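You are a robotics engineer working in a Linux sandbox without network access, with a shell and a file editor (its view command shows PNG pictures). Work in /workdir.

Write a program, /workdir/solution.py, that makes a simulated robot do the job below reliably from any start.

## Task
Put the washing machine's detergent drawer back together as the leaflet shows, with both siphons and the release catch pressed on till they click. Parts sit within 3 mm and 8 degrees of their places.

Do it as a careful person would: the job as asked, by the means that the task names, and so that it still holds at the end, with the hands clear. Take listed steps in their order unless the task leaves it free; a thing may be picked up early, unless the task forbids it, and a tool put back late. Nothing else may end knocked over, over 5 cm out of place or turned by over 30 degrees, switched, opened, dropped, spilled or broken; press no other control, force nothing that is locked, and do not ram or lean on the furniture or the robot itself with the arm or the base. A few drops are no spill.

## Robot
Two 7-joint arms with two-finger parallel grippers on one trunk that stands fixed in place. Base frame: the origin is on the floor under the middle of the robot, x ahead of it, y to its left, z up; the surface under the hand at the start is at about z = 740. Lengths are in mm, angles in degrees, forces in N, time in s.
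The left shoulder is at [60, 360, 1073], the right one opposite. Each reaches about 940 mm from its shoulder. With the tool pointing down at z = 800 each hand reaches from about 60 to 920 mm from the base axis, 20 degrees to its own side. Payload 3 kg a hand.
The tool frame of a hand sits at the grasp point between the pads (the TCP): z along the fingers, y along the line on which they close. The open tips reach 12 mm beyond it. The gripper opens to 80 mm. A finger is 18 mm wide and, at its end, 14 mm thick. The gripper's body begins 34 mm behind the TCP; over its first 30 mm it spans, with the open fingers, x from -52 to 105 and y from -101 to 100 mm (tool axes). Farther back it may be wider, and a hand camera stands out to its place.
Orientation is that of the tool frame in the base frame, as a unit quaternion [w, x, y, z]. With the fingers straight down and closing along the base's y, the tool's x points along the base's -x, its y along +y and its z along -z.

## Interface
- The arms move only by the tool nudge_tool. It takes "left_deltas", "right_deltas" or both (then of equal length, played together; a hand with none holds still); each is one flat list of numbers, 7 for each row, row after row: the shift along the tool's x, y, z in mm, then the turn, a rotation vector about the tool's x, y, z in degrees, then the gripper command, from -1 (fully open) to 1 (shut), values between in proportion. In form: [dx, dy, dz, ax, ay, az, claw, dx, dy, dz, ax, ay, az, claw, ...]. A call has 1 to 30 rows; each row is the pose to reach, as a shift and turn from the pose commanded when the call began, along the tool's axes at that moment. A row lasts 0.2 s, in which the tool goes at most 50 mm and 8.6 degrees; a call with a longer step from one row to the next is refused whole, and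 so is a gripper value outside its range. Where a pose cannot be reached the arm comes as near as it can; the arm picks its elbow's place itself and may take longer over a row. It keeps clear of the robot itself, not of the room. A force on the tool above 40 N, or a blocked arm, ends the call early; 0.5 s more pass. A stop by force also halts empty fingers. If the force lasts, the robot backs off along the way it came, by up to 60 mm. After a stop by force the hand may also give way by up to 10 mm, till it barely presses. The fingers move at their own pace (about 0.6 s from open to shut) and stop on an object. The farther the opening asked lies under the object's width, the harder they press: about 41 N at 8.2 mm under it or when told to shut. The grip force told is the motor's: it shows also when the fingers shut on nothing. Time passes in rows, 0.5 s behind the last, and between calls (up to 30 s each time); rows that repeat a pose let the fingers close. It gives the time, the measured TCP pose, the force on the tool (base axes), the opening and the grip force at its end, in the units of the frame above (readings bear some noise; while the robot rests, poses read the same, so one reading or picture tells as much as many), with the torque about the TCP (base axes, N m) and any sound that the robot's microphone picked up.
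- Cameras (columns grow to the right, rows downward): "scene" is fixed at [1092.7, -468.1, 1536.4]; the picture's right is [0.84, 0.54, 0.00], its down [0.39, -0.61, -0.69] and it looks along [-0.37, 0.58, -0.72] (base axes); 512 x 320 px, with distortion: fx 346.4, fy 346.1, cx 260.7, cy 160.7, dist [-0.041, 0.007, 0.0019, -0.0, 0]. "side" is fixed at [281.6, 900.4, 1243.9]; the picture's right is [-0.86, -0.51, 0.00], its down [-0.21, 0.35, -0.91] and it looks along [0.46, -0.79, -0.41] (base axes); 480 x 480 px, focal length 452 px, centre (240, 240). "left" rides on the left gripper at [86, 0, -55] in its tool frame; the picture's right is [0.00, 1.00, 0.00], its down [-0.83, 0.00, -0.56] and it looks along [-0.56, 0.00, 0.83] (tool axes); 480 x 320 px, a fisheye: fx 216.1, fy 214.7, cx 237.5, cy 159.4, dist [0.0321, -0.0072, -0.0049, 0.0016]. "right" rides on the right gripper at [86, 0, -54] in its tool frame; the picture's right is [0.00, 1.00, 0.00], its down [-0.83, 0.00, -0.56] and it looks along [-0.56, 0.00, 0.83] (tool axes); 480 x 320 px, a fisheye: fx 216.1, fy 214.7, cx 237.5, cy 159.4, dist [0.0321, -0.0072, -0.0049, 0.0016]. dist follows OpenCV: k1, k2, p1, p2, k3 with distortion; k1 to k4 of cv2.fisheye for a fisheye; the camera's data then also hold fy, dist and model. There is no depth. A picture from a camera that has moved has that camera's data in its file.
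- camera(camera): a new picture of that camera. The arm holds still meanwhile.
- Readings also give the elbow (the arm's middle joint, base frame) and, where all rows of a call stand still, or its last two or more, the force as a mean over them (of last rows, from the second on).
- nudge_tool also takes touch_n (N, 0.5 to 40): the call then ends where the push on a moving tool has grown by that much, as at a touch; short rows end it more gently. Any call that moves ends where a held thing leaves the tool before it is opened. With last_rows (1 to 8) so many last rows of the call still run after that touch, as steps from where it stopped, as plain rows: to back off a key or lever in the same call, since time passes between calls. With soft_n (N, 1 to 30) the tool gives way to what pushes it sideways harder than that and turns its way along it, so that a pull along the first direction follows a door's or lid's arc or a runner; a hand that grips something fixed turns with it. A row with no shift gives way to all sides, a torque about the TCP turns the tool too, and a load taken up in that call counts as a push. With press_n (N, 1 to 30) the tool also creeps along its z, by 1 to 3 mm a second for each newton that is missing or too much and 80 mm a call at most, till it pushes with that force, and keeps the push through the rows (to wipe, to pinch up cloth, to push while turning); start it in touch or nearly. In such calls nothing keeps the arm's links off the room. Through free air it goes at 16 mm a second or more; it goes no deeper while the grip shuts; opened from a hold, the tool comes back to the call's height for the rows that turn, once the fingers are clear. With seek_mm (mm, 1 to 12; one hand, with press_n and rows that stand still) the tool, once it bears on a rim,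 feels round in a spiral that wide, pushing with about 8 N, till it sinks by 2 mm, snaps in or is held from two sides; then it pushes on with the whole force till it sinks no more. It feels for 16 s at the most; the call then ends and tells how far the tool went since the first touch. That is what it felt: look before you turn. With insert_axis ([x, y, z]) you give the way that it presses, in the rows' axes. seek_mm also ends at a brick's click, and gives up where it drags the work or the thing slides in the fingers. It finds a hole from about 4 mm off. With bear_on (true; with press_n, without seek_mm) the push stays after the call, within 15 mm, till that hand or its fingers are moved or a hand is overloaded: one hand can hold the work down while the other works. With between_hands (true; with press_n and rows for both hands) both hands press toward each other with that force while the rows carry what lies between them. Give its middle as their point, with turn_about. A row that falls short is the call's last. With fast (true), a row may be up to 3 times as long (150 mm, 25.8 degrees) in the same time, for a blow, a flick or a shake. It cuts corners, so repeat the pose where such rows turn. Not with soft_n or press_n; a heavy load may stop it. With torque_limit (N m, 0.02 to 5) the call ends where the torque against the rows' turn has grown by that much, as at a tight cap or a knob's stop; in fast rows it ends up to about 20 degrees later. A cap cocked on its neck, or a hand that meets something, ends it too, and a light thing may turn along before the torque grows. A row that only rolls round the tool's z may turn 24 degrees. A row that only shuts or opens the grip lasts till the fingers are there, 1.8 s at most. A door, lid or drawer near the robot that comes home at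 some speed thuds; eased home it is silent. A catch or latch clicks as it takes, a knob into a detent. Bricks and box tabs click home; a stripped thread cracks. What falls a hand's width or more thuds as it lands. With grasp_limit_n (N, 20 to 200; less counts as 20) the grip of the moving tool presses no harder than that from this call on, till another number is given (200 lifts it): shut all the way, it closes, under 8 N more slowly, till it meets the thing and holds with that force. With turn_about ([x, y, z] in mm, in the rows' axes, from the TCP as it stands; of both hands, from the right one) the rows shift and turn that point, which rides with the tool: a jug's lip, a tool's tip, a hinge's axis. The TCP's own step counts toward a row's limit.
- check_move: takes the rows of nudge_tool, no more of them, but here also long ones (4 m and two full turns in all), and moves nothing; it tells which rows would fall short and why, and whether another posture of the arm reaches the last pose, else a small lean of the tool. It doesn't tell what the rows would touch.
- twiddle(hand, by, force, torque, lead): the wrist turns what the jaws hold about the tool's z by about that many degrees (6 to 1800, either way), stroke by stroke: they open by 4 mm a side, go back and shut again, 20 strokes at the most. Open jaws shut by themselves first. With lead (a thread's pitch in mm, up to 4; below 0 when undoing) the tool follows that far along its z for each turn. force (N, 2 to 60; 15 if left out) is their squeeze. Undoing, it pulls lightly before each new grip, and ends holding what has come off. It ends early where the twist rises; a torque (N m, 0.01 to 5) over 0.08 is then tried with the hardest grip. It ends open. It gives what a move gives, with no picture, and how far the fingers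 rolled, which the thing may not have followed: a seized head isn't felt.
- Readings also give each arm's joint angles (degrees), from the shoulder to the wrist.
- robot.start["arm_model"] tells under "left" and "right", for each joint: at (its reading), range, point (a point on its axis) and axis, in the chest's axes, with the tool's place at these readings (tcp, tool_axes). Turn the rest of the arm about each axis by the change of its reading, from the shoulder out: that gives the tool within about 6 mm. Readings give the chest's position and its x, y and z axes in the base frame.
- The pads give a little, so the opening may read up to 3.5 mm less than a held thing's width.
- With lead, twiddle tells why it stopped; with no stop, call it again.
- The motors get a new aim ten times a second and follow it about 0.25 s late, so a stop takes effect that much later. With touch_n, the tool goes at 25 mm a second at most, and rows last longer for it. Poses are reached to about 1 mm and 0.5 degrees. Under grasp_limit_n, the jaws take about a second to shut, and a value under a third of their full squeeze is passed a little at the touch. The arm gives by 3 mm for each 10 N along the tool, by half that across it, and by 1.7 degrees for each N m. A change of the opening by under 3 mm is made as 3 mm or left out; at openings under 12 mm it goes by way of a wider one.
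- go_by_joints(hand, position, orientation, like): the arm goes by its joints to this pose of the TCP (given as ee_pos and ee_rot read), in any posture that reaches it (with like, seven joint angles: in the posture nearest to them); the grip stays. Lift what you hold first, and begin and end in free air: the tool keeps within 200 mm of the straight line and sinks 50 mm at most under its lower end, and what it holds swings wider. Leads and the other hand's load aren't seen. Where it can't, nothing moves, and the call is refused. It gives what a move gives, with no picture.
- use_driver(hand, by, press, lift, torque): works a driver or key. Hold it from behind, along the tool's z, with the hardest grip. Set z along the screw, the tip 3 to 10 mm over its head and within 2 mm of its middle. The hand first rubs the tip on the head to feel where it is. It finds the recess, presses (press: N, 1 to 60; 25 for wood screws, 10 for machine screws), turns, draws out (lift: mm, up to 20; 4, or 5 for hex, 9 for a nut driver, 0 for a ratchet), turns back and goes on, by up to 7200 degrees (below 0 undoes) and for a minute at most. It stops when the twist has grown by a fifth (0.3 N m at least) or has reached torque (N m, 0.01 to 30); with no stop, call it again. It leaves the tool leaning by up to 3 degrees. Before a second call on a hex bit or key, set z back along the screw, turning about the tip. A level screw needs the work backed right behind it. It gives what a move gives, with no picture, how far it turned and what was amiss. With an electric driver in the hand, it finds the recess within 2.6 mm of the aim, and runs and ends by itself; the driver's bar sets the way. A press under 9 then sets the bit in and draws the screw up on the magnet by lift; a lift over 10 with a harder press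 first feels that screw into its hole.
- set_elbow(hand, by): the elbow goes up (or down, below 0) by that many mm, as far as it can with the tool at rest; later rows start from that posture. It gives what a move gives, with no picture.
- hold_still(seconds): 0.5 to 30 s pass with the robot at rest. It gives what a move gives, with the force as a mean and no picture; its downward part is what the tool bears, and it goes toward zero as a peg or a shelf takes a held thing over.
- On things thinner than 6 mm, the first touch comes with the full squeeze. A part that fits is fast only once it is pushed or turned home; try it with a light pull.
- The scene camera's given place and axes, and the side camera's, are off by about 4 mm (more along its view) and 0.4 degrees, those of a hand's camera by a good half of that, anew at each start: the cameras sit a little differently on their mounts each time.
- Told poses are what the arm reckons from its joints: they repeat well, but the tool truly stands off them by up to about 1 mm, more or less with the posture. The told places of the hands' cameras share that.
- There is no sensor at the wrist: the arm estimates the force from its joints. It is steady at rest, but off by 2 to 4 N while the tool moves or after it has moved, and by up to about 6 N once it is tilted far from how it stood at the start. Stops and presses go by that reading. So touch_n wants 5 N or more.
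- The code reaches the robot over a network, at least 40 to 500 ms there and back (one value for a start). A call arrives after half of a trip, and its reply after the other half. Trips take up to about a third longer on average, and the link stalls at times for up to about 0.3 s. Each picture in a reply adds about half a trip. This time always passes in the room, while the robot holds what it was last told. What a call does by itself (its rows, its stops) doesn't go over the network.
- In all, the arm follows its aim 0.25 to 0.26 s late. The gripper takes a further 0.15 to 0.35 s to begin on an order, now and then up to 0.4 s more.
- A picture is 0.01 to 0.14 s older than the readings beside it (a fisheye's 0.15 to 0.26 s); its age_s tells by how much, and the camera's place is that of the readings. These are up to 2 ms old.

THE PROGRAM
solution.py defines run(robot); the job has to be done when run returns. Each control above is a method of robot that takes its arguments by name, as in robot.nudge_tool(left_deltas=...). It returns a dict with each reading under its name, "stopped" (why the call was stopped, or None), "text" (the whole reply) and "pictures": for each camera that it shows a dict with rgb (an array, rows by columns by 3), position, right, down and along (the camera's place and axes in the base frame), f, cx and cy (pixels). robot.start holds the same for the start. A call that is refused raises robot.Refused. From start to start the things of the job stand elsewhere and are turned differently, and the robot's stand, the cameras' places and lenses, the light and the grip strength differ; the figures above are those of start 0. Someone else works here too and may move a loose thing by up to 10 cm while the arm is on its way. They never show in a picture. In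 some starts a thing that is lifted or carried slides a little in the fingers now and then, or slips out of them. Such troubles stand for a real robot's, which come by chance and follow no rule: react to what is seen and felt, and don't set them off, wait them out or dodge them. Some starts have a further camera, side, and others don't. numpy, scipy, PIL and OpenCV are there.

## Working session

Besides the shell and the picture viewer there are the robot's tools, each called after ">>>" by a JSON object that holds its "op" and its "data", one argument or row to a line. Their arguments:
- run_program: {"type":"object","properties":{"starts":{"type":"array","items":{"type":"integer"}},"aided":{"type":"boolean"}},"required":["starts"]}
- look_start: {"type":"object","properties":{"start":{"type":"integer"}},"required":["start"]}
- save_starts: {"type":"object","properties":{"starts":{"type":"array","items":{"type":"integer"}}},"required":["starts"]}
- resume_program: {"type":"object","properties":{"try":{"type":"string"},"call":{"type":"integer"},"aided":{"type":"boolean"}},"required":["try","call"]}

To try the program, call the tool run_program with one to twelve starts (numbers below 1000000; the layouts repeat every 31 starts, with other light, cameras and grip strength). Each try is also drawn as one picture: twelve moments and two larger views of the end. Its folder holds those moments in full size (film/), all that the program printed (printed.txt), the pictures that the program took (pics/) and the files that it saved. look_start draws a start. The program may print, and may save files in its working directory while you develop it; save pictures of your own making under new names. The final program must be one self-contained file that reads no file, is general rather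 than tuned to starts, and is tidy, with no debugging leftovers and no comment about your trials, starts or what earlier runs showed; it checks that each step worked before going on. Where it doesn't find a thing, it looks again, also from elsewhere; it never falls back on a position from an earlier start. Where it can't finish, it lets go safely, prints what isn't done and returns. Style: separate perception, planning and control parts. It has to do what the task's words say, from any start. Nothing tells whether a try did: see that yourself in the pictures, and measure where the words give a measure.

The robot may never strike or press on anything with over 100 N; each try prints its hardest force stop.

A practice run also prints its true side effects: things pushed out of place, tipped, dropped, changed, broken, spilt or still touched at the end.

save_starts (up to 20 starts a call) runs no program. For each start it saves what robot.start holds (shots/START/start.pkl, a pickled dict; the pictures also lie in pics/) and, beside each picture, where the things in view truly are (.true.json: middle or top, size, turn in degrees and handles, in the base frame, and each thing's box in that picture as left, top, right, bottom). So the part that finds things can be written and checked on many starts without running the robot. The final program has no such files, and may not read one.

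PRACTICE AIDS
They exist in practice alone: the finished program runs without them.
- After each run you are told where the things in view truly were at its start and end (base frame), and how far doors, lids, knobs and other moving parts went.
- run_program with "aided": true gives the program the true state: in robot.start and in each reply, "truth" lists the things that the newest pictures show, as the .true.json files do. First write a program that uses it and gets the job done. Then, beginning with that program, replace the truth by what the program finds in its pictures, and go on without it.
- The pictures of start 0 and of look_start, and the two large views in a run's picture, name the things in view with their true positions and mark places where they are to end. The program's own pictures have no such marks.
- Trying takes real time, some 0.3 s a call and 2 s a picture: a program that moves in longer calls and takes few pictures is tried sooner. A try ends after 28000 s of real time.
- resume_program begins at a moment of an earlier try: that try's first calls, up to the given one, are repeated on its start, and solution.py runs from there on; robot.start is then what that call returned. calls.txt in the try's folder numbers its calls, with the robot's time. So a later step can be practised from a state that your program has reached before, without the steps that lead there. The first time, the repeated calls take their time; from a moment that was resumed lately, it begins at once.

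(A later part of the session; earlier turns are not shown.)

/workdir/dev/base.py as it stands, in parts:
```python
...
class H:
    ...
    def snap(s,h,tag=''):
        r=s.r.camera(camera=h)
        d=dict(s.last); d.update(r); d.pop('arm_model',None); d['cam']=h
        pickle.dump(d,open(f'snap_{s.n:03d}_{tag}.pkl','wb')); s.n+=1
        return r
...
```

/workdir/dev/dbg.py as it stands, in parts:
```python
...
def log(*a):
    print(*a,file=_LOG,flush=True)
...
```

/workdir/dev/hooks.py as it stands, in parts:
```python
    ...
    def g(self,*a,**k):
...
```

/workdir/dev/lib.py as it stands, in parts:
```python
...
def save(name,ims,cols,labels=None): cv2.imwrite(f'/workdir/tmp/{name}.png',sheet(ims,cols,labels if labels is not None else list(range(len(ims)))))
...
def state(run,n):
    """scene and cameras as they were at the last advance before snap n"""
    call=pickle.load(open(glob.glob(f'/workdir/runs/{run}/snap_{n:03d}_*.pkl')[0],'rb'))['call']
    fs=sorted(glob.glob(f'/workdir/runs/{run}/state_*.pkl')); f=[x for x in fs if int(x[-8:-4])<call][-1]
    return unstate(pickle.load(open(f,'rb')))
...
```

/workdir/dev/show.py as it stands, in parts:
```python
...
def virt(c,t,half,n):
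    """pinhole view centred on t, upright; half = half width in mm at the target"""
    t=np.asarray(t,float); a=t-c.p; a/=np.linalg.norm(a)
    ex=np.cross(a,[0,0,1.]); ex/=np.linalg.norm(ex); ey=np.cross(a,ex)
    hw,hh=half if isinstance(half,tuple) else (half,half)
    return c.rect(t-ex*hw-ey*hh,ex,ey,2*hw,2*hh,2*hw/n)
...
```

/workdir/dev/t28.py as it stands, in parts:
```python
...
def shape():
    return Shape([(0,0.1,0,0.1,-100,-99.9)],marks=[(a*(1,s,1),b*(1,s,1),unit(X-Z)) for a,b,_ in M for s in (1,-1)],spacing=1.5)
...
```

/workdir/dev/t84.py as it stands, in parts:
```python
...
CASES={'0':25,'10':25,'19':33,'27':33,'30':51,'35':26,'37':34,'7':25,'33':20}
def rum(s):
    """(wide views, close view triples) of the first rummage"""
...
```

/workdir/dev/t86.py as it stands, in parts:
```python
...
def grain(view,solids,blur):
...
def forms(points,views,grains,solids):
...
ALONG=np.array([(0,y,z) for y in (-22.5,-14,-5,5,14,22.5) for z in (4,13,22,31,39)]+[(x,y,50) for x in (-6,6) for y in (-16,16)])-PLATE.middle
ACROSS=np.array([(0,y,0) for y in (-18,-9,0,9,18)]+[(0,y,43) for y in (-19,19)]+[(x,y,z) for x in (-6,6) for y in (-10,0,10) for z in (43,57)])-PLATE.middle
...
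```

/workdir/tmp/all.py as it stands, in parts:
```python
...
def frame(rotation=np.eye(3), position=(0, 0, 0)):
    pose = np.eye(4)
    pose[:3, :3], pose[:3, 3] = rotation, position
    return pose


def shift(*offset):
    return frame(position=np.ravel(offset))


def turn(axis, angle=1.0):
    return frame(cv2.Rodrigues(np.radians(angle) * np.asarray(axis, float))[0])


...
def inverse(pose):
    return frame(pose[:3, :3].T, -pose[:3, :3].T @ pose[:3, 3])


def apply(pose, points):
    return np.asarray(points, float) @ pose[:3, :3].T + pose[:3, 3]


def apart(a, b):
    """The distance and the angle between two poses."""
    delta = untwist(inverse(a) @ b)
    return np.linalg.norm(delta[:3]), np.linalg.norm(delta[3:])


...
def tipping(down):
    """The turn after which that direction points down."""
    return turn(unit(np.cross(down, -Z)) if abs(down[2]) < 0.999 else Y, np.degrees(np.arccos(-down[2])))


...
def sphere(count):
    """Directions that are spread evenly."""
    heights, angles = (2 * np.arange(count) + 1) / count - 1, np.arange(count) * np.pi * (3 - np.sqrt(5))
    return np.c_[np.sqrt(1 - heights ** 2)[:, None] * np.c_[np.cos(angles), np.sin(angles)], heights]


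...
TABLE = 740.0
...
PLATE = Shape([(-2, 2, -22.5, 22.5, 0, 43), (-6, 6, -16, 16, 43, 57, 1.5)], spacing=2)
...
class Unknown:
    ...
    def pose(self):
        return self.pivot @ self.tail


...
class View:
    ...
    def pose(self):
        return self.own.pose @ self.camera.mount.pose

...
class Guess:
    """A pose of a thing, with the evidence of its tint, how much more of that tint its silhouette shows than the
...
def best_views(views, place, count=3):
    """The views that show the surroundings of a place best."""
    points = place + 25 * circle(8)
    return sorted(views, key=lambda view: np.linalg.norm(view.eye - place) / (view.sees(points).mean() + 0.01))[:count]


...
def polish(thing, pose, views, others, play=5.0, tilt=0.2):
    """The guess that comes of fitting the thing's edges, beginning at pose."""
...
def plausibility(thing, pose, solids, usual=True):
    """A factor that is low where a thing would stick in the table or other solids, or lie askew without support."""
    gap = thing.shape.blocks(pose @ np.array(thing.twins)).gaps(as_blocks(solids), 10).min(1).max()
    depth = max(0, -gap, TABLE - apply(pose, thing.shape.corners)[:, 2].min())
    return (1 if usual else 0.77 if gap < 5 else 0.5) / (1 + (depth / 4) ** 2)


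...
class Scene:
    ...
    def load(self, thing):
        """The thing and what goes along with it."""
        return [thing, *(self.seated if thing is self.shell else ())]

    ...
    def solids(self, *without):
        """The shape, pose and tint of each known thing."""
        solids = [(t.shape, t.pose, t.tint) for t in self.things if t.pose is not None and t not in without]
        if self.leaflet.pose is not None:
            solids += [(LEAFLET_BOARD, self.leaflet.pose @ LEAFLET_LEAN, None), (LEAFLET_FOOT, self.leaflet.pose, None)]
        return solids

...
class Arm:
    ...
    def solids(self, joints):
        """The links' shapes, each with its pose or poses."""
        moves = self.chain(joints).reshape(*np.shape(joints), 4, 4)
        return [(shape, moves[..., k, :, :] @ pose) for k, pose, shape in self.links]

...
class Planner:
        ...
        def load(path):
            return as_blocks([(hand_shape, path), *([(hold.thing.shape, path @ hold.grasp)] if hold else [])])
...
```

>>> {"op": "run_program", "data": {
  "starts": [0,1,5,7,10,19,27,30,34,36,38,40],
  "aided": true
}}

```text
start 0: the program ran to its end; ended at 320 s after 139 calls; force stops 0; side effects: none; picture: runs/029_start0/film.png
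truly, at the start (base frame, mm): detergent drawer shell middle [635.0, 102.0, 760.0], turned 53.0 degrees; liquid gate middle [793.0, -187.0, 774.0], turned -87.0 degrees; fluff sieve middle [797.0, -256.0, 774.0], turned -87.0 degrees; tab basket middle [735.0, -95.0, 767.0], turned -4.0 degrees; siphon cover middle [852.0, 434.0, 750.0], turned 12.0 degrees; front panel middle [660.0, 330.0, 773.0], turned -123.0 degrees; blue siphon middle [873.0, 58.0, 749.0], turned -135.0 degrees; green siphon middle [670.0, -240.0, 749.0], turned 70.0 degrees; release catch middle [658.0, -181.0, 751.0], turned -128.0 degrees; slotted block middle [795.0, -221.0, 750.0], turned -87.0 degrees
truly, at the end (base frame, mm): detergent drawer shell middle [518.0, -4.0, 760.0], turned 68.0 degrees; liquid gate middle [793.0, -187.0, 774.0], turned -87.0 degrees; fluff sieve middle [407.0, 106.0, 745.0], turned 95.0 degrees; tab basket middle [735.0, -95.0, 767.0], turned -4.0 degrees; siphon cover middle [509.0, -25.0, 784.0], turned 68.0 degrees; front panel middle [660.0, 330.0, 773.0], turned -123.0 degrees; blue siphon middle [873.0, 58.0, 749.0], turned -135.0 degrees; green siphon middle [670.0, -240.0, 749.0], turned 70.0 degrees; release catch middle [658.0, -181.0, 751.0], turned -128.0 degrees

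start 1: the program ran to its end; ended at 281 s after 147 calls; force stops 0; side effects: none; picture: runs/029_start1/film.png
truly, at the start (base frame, mm): detergent drawer shell middle [540.0, -203.0, 760.0], turned -79.0 degrees; liquid gate middle [817.0, -219.0, 774.0], turned -79.0 degrees; fluff sieve middle [830.0, -288.0, 774.0], turned -79.0 degrees; tab basket middle [583.0, -527.0, 767.0], turned 99.0 degrees; siphon cover middle [793.0, 231.0, 750.0], turned 173.0 degrees; front panel middle [512.0, 266.0, 773.0], turned 71.0 degrees; blue siphon middle [643.0, 171.0, 749.0], turned -166.0 degrees; green siphon middle [764.0, 107.0, 749.0], turned 77.0 degrees; release catch middle [725.0, -166.0, 751.0], turned -122.0 degrees
truly, at the end (base frame, mm): detergent drawer shell middle [481.0, -135.0, 760.0], turned -94.0 degrees; liquid gate middle [817.0, -219.0, 774.0], turned -79.0 degrees; fluff sieve middle [614.0, -113.0, 745.0], turned -141.0 degrees; tab basket middle [583.0, -527.0, 767.0], turned 99.0 degrees; siphon cover middle [482.0, -113.0, 784.0], turned -94.0 degrees; front panel middle [512.0, 266.0, 773.0], turned 71.0 degrees; blue siphon middle [643.0, 171.0, 749.0], turned -166.0 degrees; green siphon middle [764.0, 107.0, 749.0], turned 77.0 degrees; release catch middle [725.0, -166.0, 751.0], turned -122.0 degrees; slotted block middle [823.0, -253.0, 750.0], turned -79.0 degrees; drawer leaflet middle [1041.0, -47.0, 873.0], turned -80.0 degrees

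start 5: the program ran to its end; ended at 301 s after 145 calls; force stops 0; side effects: none; picture: runs/029_start5/film.png
truly, at the start (base frame, mm): detergent drawer shell middle [613.0, 23.0, 760.0], turned -15.0 degrees; liquid gate middle [818.0, -261.0, 774.0], turned -82.0 degrees; fluff sieve middle [827.0, -331.0, 774.0], turned -82.0 degrees; tab basket middle [727.0, -178.0, 767.0], turned -59.0 degrees; siphon cover middle [710.0, 234.0, 750.0], turned 163.0 degrees; front panel middle [579.0, 390.0, 773.0], turned -20.0 degrees; blue siphon middle [828.0, 88.0, 749.0], turned 151.0 degrees; green siphon middle [871.0, -116.0, 749.0], turned -18.0 degrees; release catch middle [814.0, -181.0, 751.0], turned -48.0 degrees; slotted block middle [823.0, -296.0, 750.0], turned -82.0 degrees
truly, at the end (base frame, mm): detergent drawer shell middle [536.0, 3.0, 760.0], turned -45.0 degrees; liquid gate middle [818.0, -261.0, 774.0], turned -82.0 degrees; fluff sieve middle [483.0, 109.0, 786.0], turned 97.0 degrees; tab basket middle [727.0, -178.0, 767.0], turned -59.0 degrees; siphon cover middle [520.0, 19.0, 784.0], turned 135.0 degrees; front panel middle [579.0, 390.0, 773.0], turned -20.0 degrees; blue siphon middle [828.0, 88.0, 749.0], turned 151.0 degrees; green siphon middle [871.0, -116.0, 749.0], turned -18.0 degrees; release catch middle [814.0, -181.0, 751.0], turned -48.0 degrees

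start 7: the program ran to its end; ended at 317 s after 145 calls; force stops 0; side effects: none; picture: runs/029_start7/film.png
truly, at the start (base frame, mm): detergent drawer shell middle [605.0, 23.0, 760.0], turned 145.0 degrees; liquid gate middle [781.0, -328.0, 774.0], turned -78.0 degrees; fluff sieve middle [795.0, -397.0, 774.0], turned -78.0 degrees; tab basket middle [593.0, -284.0, 767.0], turned -61.0 degrees; siphon cover middle [731.0, 408.0, 750.0], turned 110.0 degrees; front panel middle [539.0, 310.0, 773.0], turned 51.0 degrees; blue siphon middle [793.0, 125.0, 749.0], turned 166.0 degrees; green siphon middle [903.0, -418.0, 749.0], turned -124.0 degrees; release catch middle [867.0, -40.0, 751.0], turned 46.0 degrees; slotted block middle [788.0, -363.0, 750.0], turned -78.0 degrees; drawer leaflet middle [1037.0, -154.0, 873.0], turned -81.0 degrees
truly, at the end (base frame, mm): detergent drawer shell middle [527.0, 58.0, 760.0], turned 175.0 degrees; liquid gate middle [781.0, -328.0, 774.0], turned -78.0 degrees; fluff sieve middle [433.0, 23.0, 785.0], turned -70.0 degrees; tab basket middle [593.0, -284.0, 767.0], turned -61.0 degrees; siphon cover middle [550.0, 57.0, 784.0], turned -5.0 degrees; front panel middle [539.0, 310.0, 773.0], turned 51.0 degrees; blue siphon middle [793.0, 125.0, 749.0], turned 166.0 degrees; green siphon middle [903.0, -418.0, 749.0], turned -124.0 degrees; release catch middle [867.0, -40.0, 751.0], turned 46.0 degrees

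start 10: the program ran to its end; ended at 340 s after 150 calls; force stops 0; side effects: none; picture: runs/029_start10/film.png
truly, at the start (base frame, mm): detergent drawer shell middle [676.0, -80.0, 760.0], turned -116.0 degrees; liquid gate middle [714.0, -276.0, 774.0], turned -98.0 degrees; fluff sieve middle [704.0, -345.0, 774.0], turned -98.0 degrees; tab basket middle [697.0, -511.0, 767.0], turned -120.0 degrees; siphon cover middle [800.0, 409.0, 750.0], turned 23.0 degrees; front panel middle [532.0, 224.0, 773.0], turned 147.0 degrees; blue siphon middle [765.0, 193.0, 749.0], turned -115.0 degrees; green siphon middle [729.0, -420.0, 749.0], turned -47.0 degrees; release catch middle [791.0, -337.0, 751.0], turned -106.0 degrees; slotted block middle [709.0, -310.0, 750.0], turned -98.0 degrees
truly, at the end (base frame, mm): detergent drawer shell middle [563.0, -95.0, 760.0], turned -116.0 degrees; liquid gate middle [714.0, -275.0, 774.0], turned -97.0 degrees; fluff sieve middle [651.0, -86.0, 782.0], turned 154.0 degrees; tab basket middle [697.0, -511.0, 767.0], turned -120.0 degrees; siphon cover middle [573.0, -73.0, 784.0], turned 64.0 degrees; front panel middle [532.0, 224.0, 773.0], turned 147.0 degrees; blue siphon middle [765.0, 193.0, 749.0], turned -115.0 degrees; green siphon middle [729.0, -420.0, 749.0], turned -47.0 degrees; release catch middle [791.0, -337.0, 751.0], turned -106.0 degrees; slotted block middle [709.0, -310.0, 750.0], turned -97.0 degrees; drawer leaflet middle [1039.0, -70.0, 873.0], turned -99.0 degrees

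start 19: the program ran to its end; ended at 288 s after 144 calls; force stops 0; side effects: none; picture: runs/029_start19/film.png
truly, at the start (base frame, mm): detergent drawer shell middle [603.0, 53.0, 760.0], turned 170.0 degrees; liquid gate middle [710.0, -209.0, 774.0], turned -83.0 degrees; fluff sieve middle [718.0, -279.0, 774.0], turned -83.0 degrees; tab basket middle [803.0, -65.0, 767.0], turned -157.0 degrees; siphon cover middle [866.0, 378.0, 750.0], turned -6.0 degrees; front panel middle [553.0, 480.0, 773.0], turned 77.0 degrees; blue siphon middle [804.0, 236.0, 749.0], turned -80.0 degrees; green siphon middle [641.0, -74.0, 749.0], turned 147.0 degrees; release catch middle [721.0, -410.0, 751.0], turned 154.0 degrees; slotted block middle [714.0, -244.0, 750.0], turned -83.0 degrees
truly, at the end (base frame, mm): detergent drawer shell middle [506.0, 100.0, 760.0], turned -174.0 degrees; liquid gate middle [710.0, -209.0, 774.0], turned -83.0 degrees; fluff sieve middle [420.0, 155.0, 769.0], turned -84.0 degrees; tab basket middle [803.0, -65.0, 767.0], turned -157.0 degrees; siphon cover middle [528.0, 102.0, 784.0], turned -174.0 degrees; front panel middle [553.0, 480.0, 773.0], turned 77.0 degrees; blue siphon middle [804.0, 236.0, 749.0], turned -80.0 degrees; green siphon middle [641.0, -74.0, 749.0], turned 147.0 degrees; release catch middle [721.0, -410.0, 751.0], turned 154.0 degrees

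start 27: the program ran to its end; ended at 275 s after 139 calls; force stops 0; side effects: none; picture: runs/029_start27/film.png
truly, at the start (base frame, mm): detergent drawer shell middle [581.0, -17.0, 760.0], turned 169.0 degrees; liquid gate middle [865.0, -309.0, 774.0], turned -126.0 degrees; fluff sieve middle [824.0, -365.0, 774.0], turned -126.0 degrees; tab basket middle [859.0, -560.0, 767.0], turned 159.0 degrees; siphon cover middle [860.0, 380.0, 750.0], turned 117.0 degrees; front panel middle [557.0, 322.0, 773.0], turned 106.0 degrees; blue siphon middle [642.0, 242.0, 749.0], turned -88.0 degrees; green siphon middle [821.0, -115.0, 749.0], turned 141.0 degrees; release catch middle [626.0, -286.0, 751.0], turned -39.0 degrees
truly, at the end (base frame, mm): detergent drawer shell middle [541.0, -34.0, 760.0], turned -101.0 degrees; liquid gate middle [865.0, -309.0, 774.0], turned -126.0 degrees; fluff sieve middle [464.0, -116.0, 769.0], turned -4.0 degrees; tab basket middle [859.0, -560.0, 767.0], turned 159.0 degrees; siphon cover middle [546.0, -11.0, 784.0], turned 79.0 degrees; front panel middle [557.0, 322.0, 773.0], turned 106.0 degrees; blue siphon middle [642.0, 242.0, 749.0], turned -88.0 degrees; green siphon middle [821.0, -115.0, 749.0], turned 141.0 degrees; release catch middle [626.0, -286.0, 751.0], turned -39.0 degrees; slotted block middle [845.0, -337.0, 750.0], turned -126.0 degrees

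start 30: the program ran to its end; ended at 384 s after 172 calls; force stops 0; side effects: none; picture: runs/029_start30/film.png
truly, at the start (base frame, mm): detergent drawer shell middle [657.0, 15.0, 760.0], turned 13.0 degrees; liquid gate middle [812.0, -159.0, 774.0], turned -114.0 degrees; fluff sieve middle [783.0, -222.0, 774.0], turned -114.0 degrees; tab basket middle [817.0, -420.0, 767.0], turned 150.0 degrees; siphon cover middle [539.0, 378.0, 750.0], turned 109.0 degrees; front panel middle [698.0, 364.0, 773.0], turned 5.0 degrees; blue siphon middle [535.0, 165.0, 749.0], turned 118.0 degrees; green siphon middle [658.0, -297.0, 749.0], turned -37.0 degrees; release catch middle [709.0, -231.0, 751.0], turned 107.0 degrees; slotted block middle [797.0, -190.0, 750.0], turned -114.0 degrees
truly, at the end (base frame, mm): detergent drawer shell middle [535.0, -60.0, 760.0], turned 12.0 degrees; liquid gate middle [812.0, -158.0, 774.0], turned -114.0 degrees; fluff sieve middle [441.0, -29.0, 764.0], turned -78.0 degrees; tab basket middle [817.0, -420.0, 767.0], turned 150.0 degrees; siphon cover middle [512.0, -66.0, 784.0], turned 13.0 degrees; front panel middle [698.0, 364.0, 773.0], turned 5.0 degrees; blue siphon middle [535.0, 165.0, 749.0], turned 118.0 degrees; green siphon middle [658.0, -297.0, 749.0], turned -37.0 degrees; release catch middle [709.0, -231.0, 751.0], turned 107.0 degrees; slotted block middle [797.0, -190.0, 750.0], turned -114.0 degrees

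start 34: the program ran to its end; ended at 290 s after 148 calls; force stops 0; side effects: none; picture: runs/029_start34/film.png
truly, at the start (base frame, mm): detergent drawer shell middle [736.0, 7.0, 760.0], turned 45.0 degrees; liquid gate middle [777.0, -277.0, 774.0], turned -74.0 degrees; fluff sieve middle [797.0, -344.0, 774.0], turned -74.0 degrees; tab basket middle [567.0, -270.0, 767.0], turned -141.0 degrees; siphon cover middle [828.0, 292.0, 750.0], turned 21.0 degrees; front panel middle [693.0, 455.0, 773.0], turned 155.0 degrees; blue siphon middle [673.0, 260.0, 749.0], turned 6.0 degrees; green siphon middle [682.0, -379.0, 749.0], turned 4.0 degrees; release catch middle [839.0, -182.0, 751.0], turned 12.0 degrees; slotted block middle [787.0, -310.0, 750.0], turned -74.0 degrees
truly, at the end (base frame, mm): detergent drawer shell middle [520.0, 14.0, 760.0], turned 90.0 degrees; liquid gate middle [777.0, -277.0, 774.0], turned -74.0 degrees; fluff sieve middle [571.0, -38.0, 764.0], turned 0.0 degrees; tab basket middle [567.0, -270.0, 767.0], turned -141.0 degrees; siphon cover middle [520.0, -8.0, 784.0], turned 90.0 degrees; front panel middle [693.0, 455.0, 773.0], turned 155.0 degrees; blue siphon middle [673.0, 260.0, 749.0], turned 6.0 degrees; green siphon middle [682.0, -379.0, 749.0], turned 4.0 degrees; release catch middle [839.0, -182.0, 751.0], turned 12.0 degrees; slotted block middle [787.0, -310.0, 750.0], turned -74.0 degrees

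start 36: the program ran to its end; ended at 311 s after 146 calls; force stops 0; side effects: none; picture: runs/029_start36/film.png
truly, at the start (base frame, mm): detergent drawer shell middle [613.0, 23.0, 760.0], turned -15.0 degrees; liquid gate middle [818.0, -261.0, 774.0], turned -82.0 degrees; fluff sieve middle [827.0, -331.0, 774.0], turned -82.0 degrees; tab basket middle [727.0, -178.0, 767.0], turned -59.0 degrees; siphon cover middle [710.0, 234.0, 750.0], turned 163.0 degrees; front panel middle [579.0, 390.0, 773.0], turned -20.0 degrees; blue siphon middle [828.0, 88.0, 749.0], turned 151.0 degrees; green siphon middle [871.0, -116.0, 749.0], turned -18.0 degrees; release catch middle [814.0, -181.0, 751.0], turned -48.0 degrees; slotted block middle [823.0, -296.0, 750.0], turned -82.0 degrees
truly, at the end (base frame, mm): detergent drawer shell middle [537.0, 4.0, 760.0], turned -46.0 degrees; liquid gate middle [818.0, -261.0, 774.0], turned -82.0 degrees; fluff sieve middle [526.0, -57.0, 766.0], turned -142.0 degrees; tab basket middle [727.0, -178.0, 767.0], turned -59.0 degrees; siphon cover middle [521.0, 21.0, 784.0], turned 134.0 degrees; front panel middle [579.0, 390.0, 773.0], turned -20.0 degrees; blue siphon middle [828.0, 88.0, 749.0], turned 151.0 degrees; green siphon middle [871.0, -116.0, 749.0], turned -18.0 degrees; release catch middle [814.0, -181.0, 751.0], turned -48.0 degrees; slotted block middle [823.0, -296.0, 750.0], turned -82.0 degrees

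start 38: the program ran to its end; ended at 264 s after 126 calls; force stops 0; side effects: none; picture: runs/029_start38/film.png
truly, at the start (base frame, mm): detergent drawer shell middle [605.0, 23.0, 760.0], turned 145.0 degrees; liquid gate middle [781.0, -328.0, 774.0], turned -78.0 degrees; fluff sieve middle [795.0, -397.0, 774.0], turned -78.0 degrees; tab basket middle [593.0, -284.0, 767.0], turned -61.0 degrees; siphon cover middle [731.0, 408.0, 750.0], turned 110.0 degrees; front panel middle [539.0, 310.0, 773.0], turned 51.0 degrees; blue siphon middle [793.0, 125.0, 749.0], turned 166.0 degrees; green siphon middle [903.0, -418.0, 749.0], turned -124.0 degrees; release catch middle [867.0, -40.0, 751.0], turned 46.0 degrees
truly, at the end (base frame, mm): detergent drawer shell middle [526.0, 59.0, 760.0], turned 175.0 degrees; liquid gate middle [780.0, -327.0, 774.0], turned -78.0 degrees; fluff sieve middle [569.0, -160.0, 745.0], turned 96.0 degrees; tab basket middle [593.0, -284.0, 767.0], turned -61.0 degrees; siphon cover middle [549.0, 58.0, 784.0], turned -5.0 degrees; front panel middle [539.0, 310.0, 773.0], turned 51.0 degrees; blue siphon middle [793.0, 125.0, 749.0], turned 166.0 degrees; green siphon middle [903.0, -418.0, 749.0], turned -124.0 degrees; release catch middle [867.0, -40.0, 751.0], turned 46.0 degrees

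start 40: the program ran to its end; ended at 307 s after 150 calls; force stops 0; side effects: none; picture: runs/029_start40/film.png
truly, at the start (base frame, mm): detergent drawer shell middle [696.0, 2.0, 760.0], turned 171.0 degrees; liquid gate middle [823.0, -169.0, 774.0], turned -126.0 degrees; fluff sieve middle [781.0, -225.0, 774.0], turned -126.0 degrees; tab basket middle [692.0, -341.0, 767.0], turned -64.0 degrees; siphon cover middle [807.0, 326.0, 750.0], turned 65.0 degrees; front panel middle [811.0, 160.0, 773.0], turned 96.0 degrees; blue siphon middle [680.0, 240.0, 749.0], turned -43.0 degrees; green siphon middle [864.0, 11.0, 749.0], turned -53.0 degrees; release catch middle [642.0, -144.0, 751.0], turned 92.0 degrees; slotted block middle [802.0, -197.0, 750.0], turned -126.0 degrees
truly, at the end (base frame, mm): detergent drawer shell middle [526.0, 22.0, 760.0], turned -159.0 degrees; liquid gate middle [823.0, -169.0, 774.0], turned -126.0 degrees; fluff sieve middle [497.0, -43.0, 764.0], turned 111.0 degrees; tab basket middle [692.0, -341.0, 767.0], turned -64.0 degrees; siphon cover middle [547.0, 30.0, 784.0], turned 21.0 degrees; front panel middle [811.0, 160.0, 773.0], turned 96.0 degrees; blue siphon middle [680.0, 240.0, 749.0], turned -43.0 degrees; green siphon middle [864.0, 11.0, 749.0], turned -53.0 degrees; release catch middle [642.0, -144.0, 751.0], turned 92.0 degrees; slotted block middle [802.0, -197.0, 750.0], turned -126.0 degrees
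```

```bash
cd /workdir && cat > dev/t88.py <<'P'
exec(open('/workdir/dev/t86.py').read().split("\nif __name__")[0])
def case(s):
    if s.startswith('n'):
        run=f'029_start{s[1:]}'; l=[l for l in open(f'/workdir/runs/{run}/log.txt') if l.startswith('## SET')][0]
        ns,close=[eval(x) for x in re.findall(r'\[.*?\]',l)]; close=[close]
    elif s=='306': run='026_start306'; ns=[87,88,98,99]; close=[[87,88,98,99,104]]
    else: run=f'027_start{s}'; ns,close,L=rum(s)
    sc,cams=state(run,ns[0]); V=[snap(run,n,cams) for n in ns]
    T=[t for v in V for t in v.data['truth'] if 'sieve' in t['name']][0]
    C=[snap(run,n,cams) for c in close for n in c]
    if s[0]!='n': C=best_views(C+V,np.array(T['centre']),6)
    sc.run=run
    return sc,V,C,T
ALL=[*('n%d'%i for i in (5,7,10,19,27,30,34,36,40)),*CASES,'306']
def comb(base,half,cell,views,solids):
    grains=[grain(v,solids,BL) for v in views]
    m=int(np.ceil(35/cell)); n=np.round(np.array(half)/cell).astype(int)
    grid=np.stack(np.meshgrid(*(np.arange(-k,k+1)*cell for k in n+m),indexing='ij'),-1)
    field=np.array([forms(apply(base,g.reshape(-1,3)),views,grains,solids) for g in grid]).reshape(*grid.shape[:3],9)
    field*=(apply(base,grid)[...,2:]>TABLE)
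    n=2*n+1; out=[]
    for down in sphere(260):
        for a in range(0,180,15):
            R=(inverse(tipping(down))@turn(Z,a))[:3,:3]; s=0
            for P,d in ((ALONG,R[:,2]),(ACROSS,R[:,1])):
                S=field@np.outer(d,d).ravel().astype(np.float32)
                for x,y,z in np.round(P@R.T/cell).astype(int)+m: s=s+S[x:x+n[0],y:y+n[1],z:z+n[2]]
            k=np.array(np.unravel_index(s.argmax(),s.shape))+m
            out.append(Guess(base@frame(R,grid[tuple(k)])@shift(-PLATE.middle),s.max()/len(views)))
    return sorted(out,key=lambda g:-g.evidence)
def err(pose,T): return round(np.linalg.norm(apply(pose,PLATE.middle)-T['centre'])),round(np.degrees(np.arccos(pose[2,2])))-T['tilt']
if __name__=='__main__':
    ims=[];lab=[]
    for s in ALL[:9]:
        sc,V,C,T=case(s)
        for v in C: ims.append(virt(v,T['centre'],55,220)); lab.append(s)
    save('a',ims,6,lab)
P
python dev/t88.py
```

```text
(no output)
```

View /workdir/tmp/a.png

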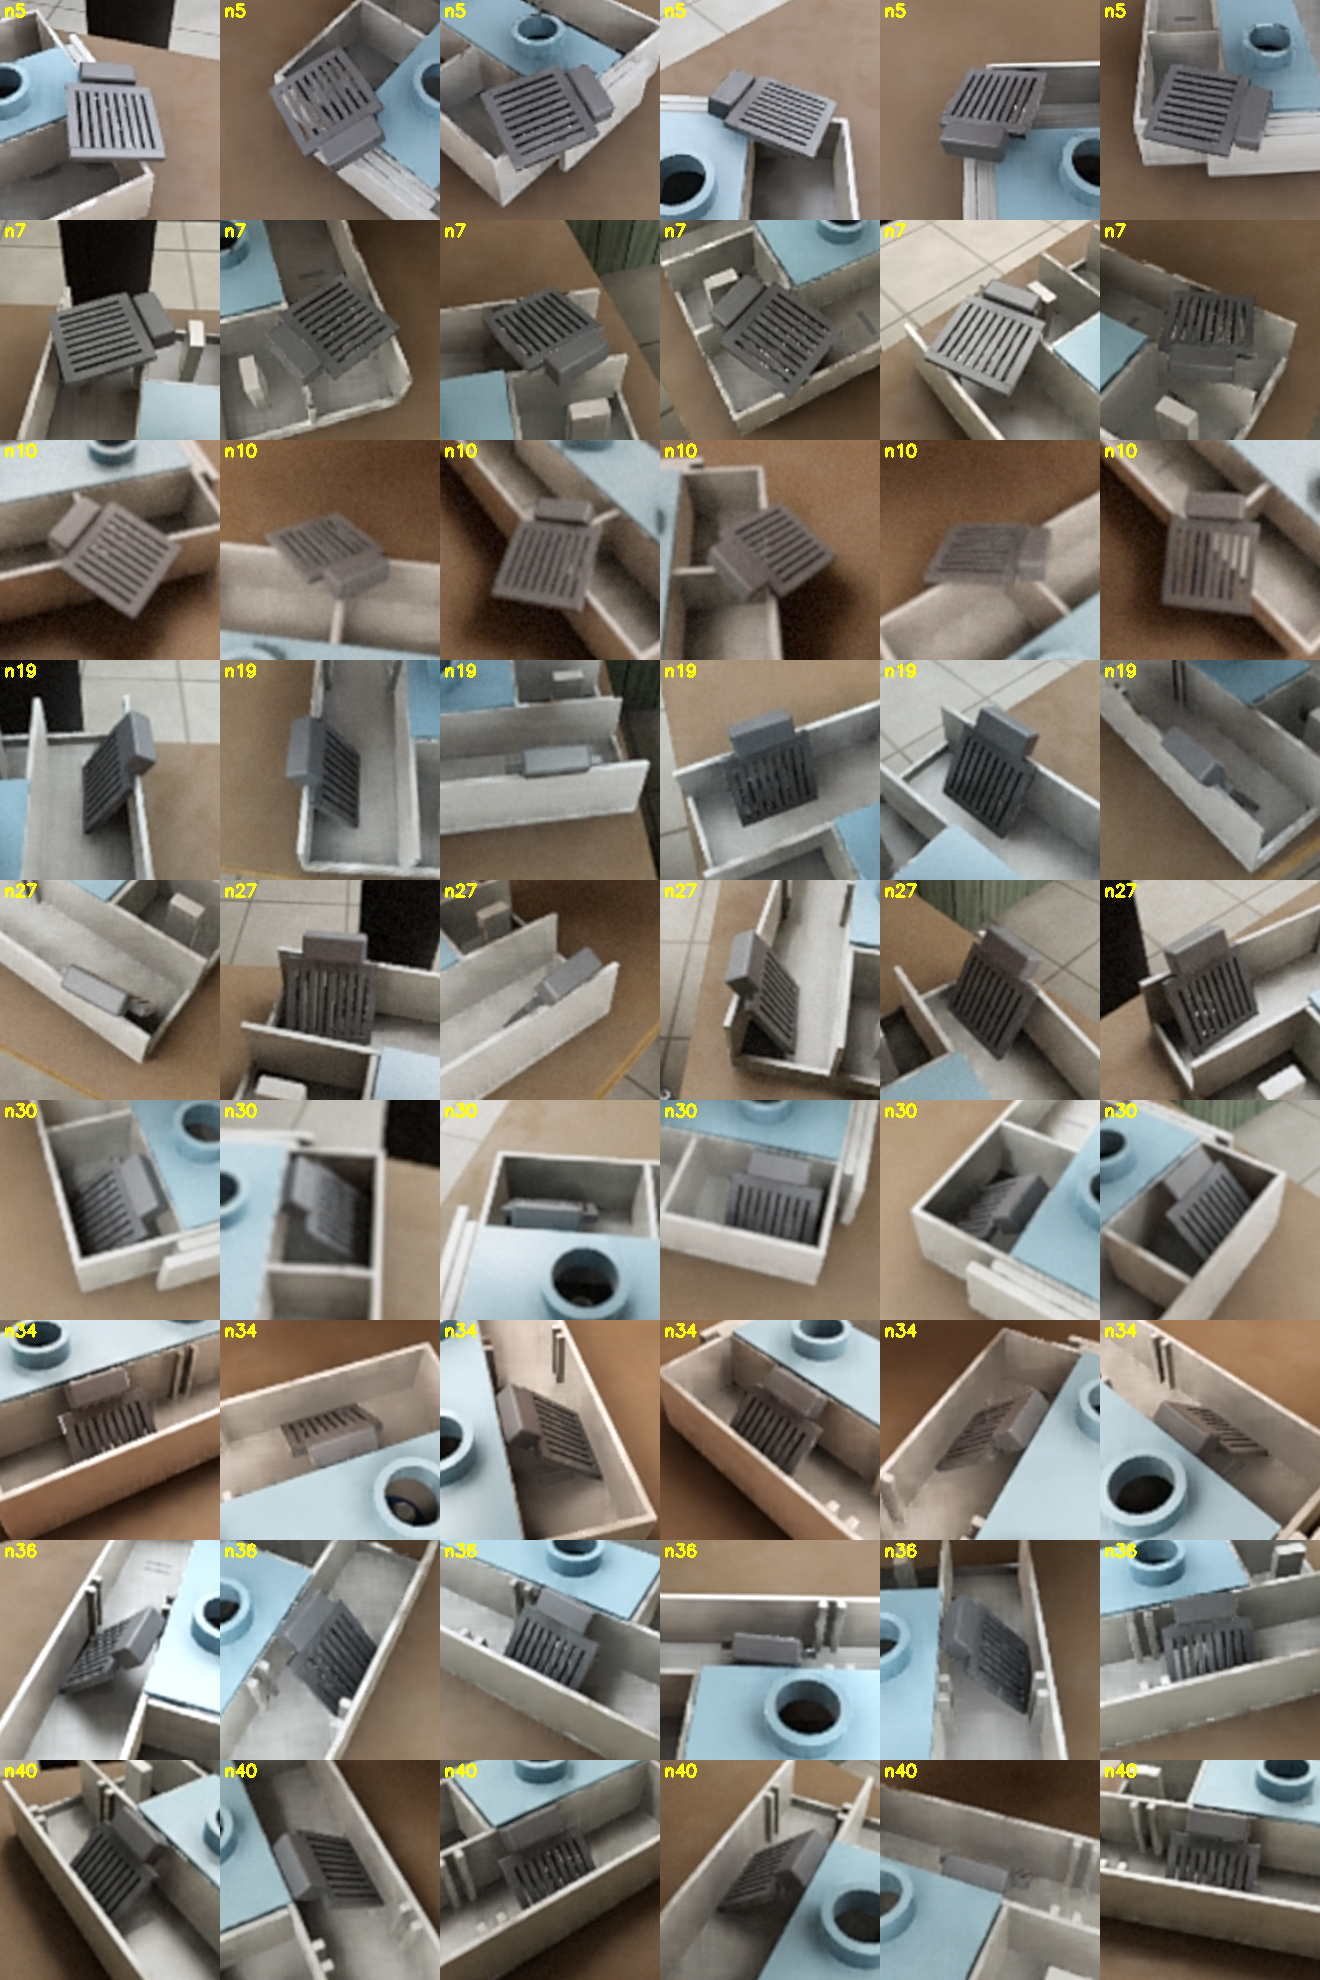

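```bash
cd /workdir && cat > dev/t89.py <<'P'
exec(open('/workdir/dev/t88.py').read().split("\nif __name__")[0]+'")[0])'+open('/workdir/dev/t88.py').read().split('\n',1)[1].split("\nif __name__")[0]) if 0 else exec(open('/workdir/dev/t88.py').read().rsplit("\nif __name__",1)[0])
from multiprocessing import Pool
def job(s):
    sc,V,C,T=case(s); solids=[(t.shape,t.pose,t.tint) for t in sc.load(sc.shell)]; th=sc.by['sieve']
    t0=time.time(); G=comb(sc.shell.pose@shift(0,0,32),(125,80,24),4,V,solids); t1=time.time()
    place=np.array(T['centre'])+np.random.default_rng(len(s)).normal(0,7,3)
    H=comb(shift(place),(24,24,24),2.5,C,solids); t2=time.time()
    starts=[]
    for g in H:
        if len(starts)<14 and not any(apart(t,q)[1]<20 for q in starts for t in g.pose@np.array(th.twins)): starts.append(g.pose)
    P=[polish(th,p,C,sc.solids(th),tilt=3) for p in starts]
    P=sorted([(round(float(g.edges),2),round(plausibility(th,g.pose,solids,False),2),k,err(g.pose,T)) for k,g in enumerate(P)],reverse=True)
    f=lambda G:[(round(float(g.evidence),1),*err(g.pose,T)) for g in G]
    return f'{s} {len(V)} {t1-t0:.0f}s {t2-t1:.0f}s {time.time()-t2:.0f}s wide {f(G[:2])} close {f(H[:3])}\n     {P[:4]}'
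if __name__=='__main__':
    with Pool(2) as p:
        for r in p.imap(job,sys.argv[1:] or ALL): print(r.replace('np.float64',''),flush=True)
P
timeout 578 python dev/t89.py
```

```text
n5 6 30s 18s 6s wide [(8.6, 15, 12), (8.6, 12, -3)] close [(11.1, 2, -1), (11.0, 2, -1), (9.4, 15, 6)]
     [(0.54, (0.77), 0, (1, 0)), (0.45, (0.3), 1, (14, 8)), (0.39, (0.06), 7, (6, 18)), (0.37, (0.12), 2, (4, 0))]
n7 6 32s 18s 5s wide [(8.6, 30, 16), (8.3, 25, 7)] close [(9.2, 3, 7), (9.2, 3, 7), (8.7, 14, 7)]
     [(0.51, (0.73), 0, (1, 1)), (0.4, (0.07), 11, (17, 14)), (0.39, (0.14), 8, (13, 14)), (0.36, (0.07), 3, (8, 5))]
n10 6 24s 14s 4s wide [(4.4, 13, 16), (4.4, 9, 32)] close [(9.6, 2, -2), (9.1, 2, -2), (9.0, 3, -12)]
     [(0.42, (0.7), 0, (1, -1)), (0.31, 0.77, 1, (14, 30)), (0.29, (0.2), 2, (2, 7)), (0.28, (0.42), 8, (4, -10))]
n19 6 27s 18s 6s wide [(6.6, 24, 58), (6.2, 23, 65)] close [(7.0, 1, 4), (6.7, 1, 4), (6.0, 7, -3)]
     [(0.47, (0.77), 0, (1, 0)), (0.3, (0.07), 12, (15, 130)), (0.24, (0.22), 8, (6, 8)), (0.23, (0.15), 2, (10, 11))]
n27 6 21s 16s 6s wide [(6.7, 9, 91), (6.6, 12, 84)] close [(8.6, 3, -3), (8.4, 1, 4), (8.3, 3, 14)]
     [(0.35, (0.77), 0, (3, 0)), (0.34, (0.09), 3, (12, 128)), (0.32, (0.55), 1, (5, 2)), (0.29, (0.1), 9, (11, 20))]
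n30 6 27s 18s 6s wide [(6.5, 127, 36), (6.1, 131, 51)] close [(6.5, 4, 12), (6.4, 1, 0), (6.3, 10, 12)]
     [(0.34, (0.51), 2, (3, -6)), (0.34, (0.12), 3, (6, 88)), (0.32, (0.16), 9, (3, 85)), (0.3, (0.35), 0, (2, 6))]
n34 6 24s 18s 5s wide [(3.7, 151, 34), (3.7, 18, 24)] close [(5.9, 12, 86), (5.9, 3, 9), (5.9, 1, -3)]
     [(0.51, (0.14), 0, (12, 88)), (0.36, (0.33), 1, (2, 6)), (0.33, (0.1), 12, (12, 96)), (0.32, (0.56), 2, (3, -3))]
n36 6 29s 12s 4s wide [(4.0, 157, 79), (4.0, 157, 82)] close [(7.0, 1, 0), (6.4, 3, 0), (6.0, 3, -9)]
     [(0.4, (0.62), 0, (2, 1)), (0.36, (0.32), 2, (2, 98)), (0.3, (0.06), 7, (11, 7)), (0.29, (0.22), 1, (6, 8))]
n40 6 21s 16s 6s wide [(5.6, 22, 35), (5.3, 26, 45)] close [(7.5, 3, 3), (6.9, 2, 3), (6.2, 8, 3)]
     [(0.41, (0.12), 2, (12, 91)), (0.4, (0.6), 0, (3, 0)), (0.37, (0.12), 1, (9, 2)), (0.31, (0.07), 12, (11, 100))]
0 3 21s 17s 6s wide [(5.8, 13, -7), (5.5, 19, 0)] close [(7.4, 4, 2), (7.0, 2, 2), (6.8, 15, 10)]
     [(0.43, 0.77, 0, (2, 2)), (0.35, (0.12), 12, (11, 19)), (0.32, (0.4), 9, (10, 28)), (0.31, 0.77, 1, (15, 6))]
10 3 23s 15s 4s wide [(4.8, 16, -2), (4.8, 22, -8)] close [(7.0, 2, -2), (6.6, 3, 7), (6.6, 7, 7)]
     [(0.37, (0.72), 0, (2, -1)), (0.3, (0.41), 1, (3, 6)), (0.29, (0.37), 2, (3, 13)), (0.28, (0.23), 10, (3, 1))]
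19 3 24s 16s 5s wide [(8.0, 4, 1), (7.3, 4, 1)] close [(9.1, 2, -7), (9.1, 2, 3), (9.0, 2, 3)]
     [(0.5, (0.32), 0, (0, -1)), (0.39, (0.14), 8, (21, 18)), (0.38, (0.13), 3, (12, 24)), (0.35, (0.07), 6, (7, -8))]
27 3 16s 14s 5s wide [(5.4, 87, -42), (5.3, 86, -42)] close [(6.3, 2, -1), (5.8, 4, -12), (5.8, 13, -77)]
     [(0.49, (0.76), 0, (1, 0)), (0.35, (0.3), 13, (8, 7)), (0.32, (0.66), 8, (5, -8)), (0.31, (0.15), 2, (8, -11))]
30 3 22s 17s 5s wide [(7.7, 9, 50), (7.6, 134, 78)] close [(5.9, 6, -8), (5.7, 2, 5), (5.5, 10, -3)]
     [(0.3, (0.51), 1, (2, 2)), (0.3, (0.21), 9, (3, 8)), (0.28, (0.09), 11, (2, 93)), (0.27, (0.71), 0, (7, -8))]
35 3 23s 18s 5s wide [(9.9, 18, 6), (9.5, 14, 6)] close [(11.1, 21, 4), (10.9, 16, -4), (10.8, 21, 19)]
     [(0.37, 0.77, 7, (3, -1)), (0.31, (0.16), 6, (22, 5)), (0.29, (0.5), 4, (22, 15)), (0.28, 0.77, 10, (26, -15))]
37 3 20s 16s 5s wide [(7.5, 217, 21), (7.2, 217, 124)] close [(5.5, 6, 6), (5.3, 2, 1), (4.9, 2, 1)]
     [(0.3, (0.37), 1, (2, 2)), (0.26, 0.77, 0, (4, 1)), (0.26, (0.5), 7, (6, 2)), (0.22, (0.14), 13, (7, 135))]
7 3 20s 17s 5s wide [(11.0, 3, -3), (10.9, 22, 11)] close [(10.5, 1, 5), (9.8, 3, 5), (9.4, 2, -5)]
     [(0.49, (0.58), 0, (1, 1)), (0.36, (0.15), 5, (13, 16)), (0.35, (0.13), 7, (21, 15)), (0.34, (0.07), 13, (18, 38))]
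33 3 17s 15s 5s wide [(9.7, 2, -3), (9.6, 14, 4)] close [(8.9, 2, 4), (8.9, 10, -11), (8.7, 2, -2)]
     [(0.35, (0.08), 4, (14, -8)), (0.34, (0.35), 1, (5, 12)), (0.33, (0.34), 11, (5, -8)), (0.33, (0.09), 13, (12, 4))]
306 4 18s 14s 4s wide [(4.3, 21, 0), (3.9, 25, 0)] close [(7.0, 1, 0), (6.7, 3, -10), (6.7, 3, 6)]
     [(0.49, (0.2), 3, (4, -7)), (0.47, (0.65), 0, (2, 0)), (0.39, (0.54), 1, (21, -2)), (0.39, (0.22), 5, (2, -16))]
```

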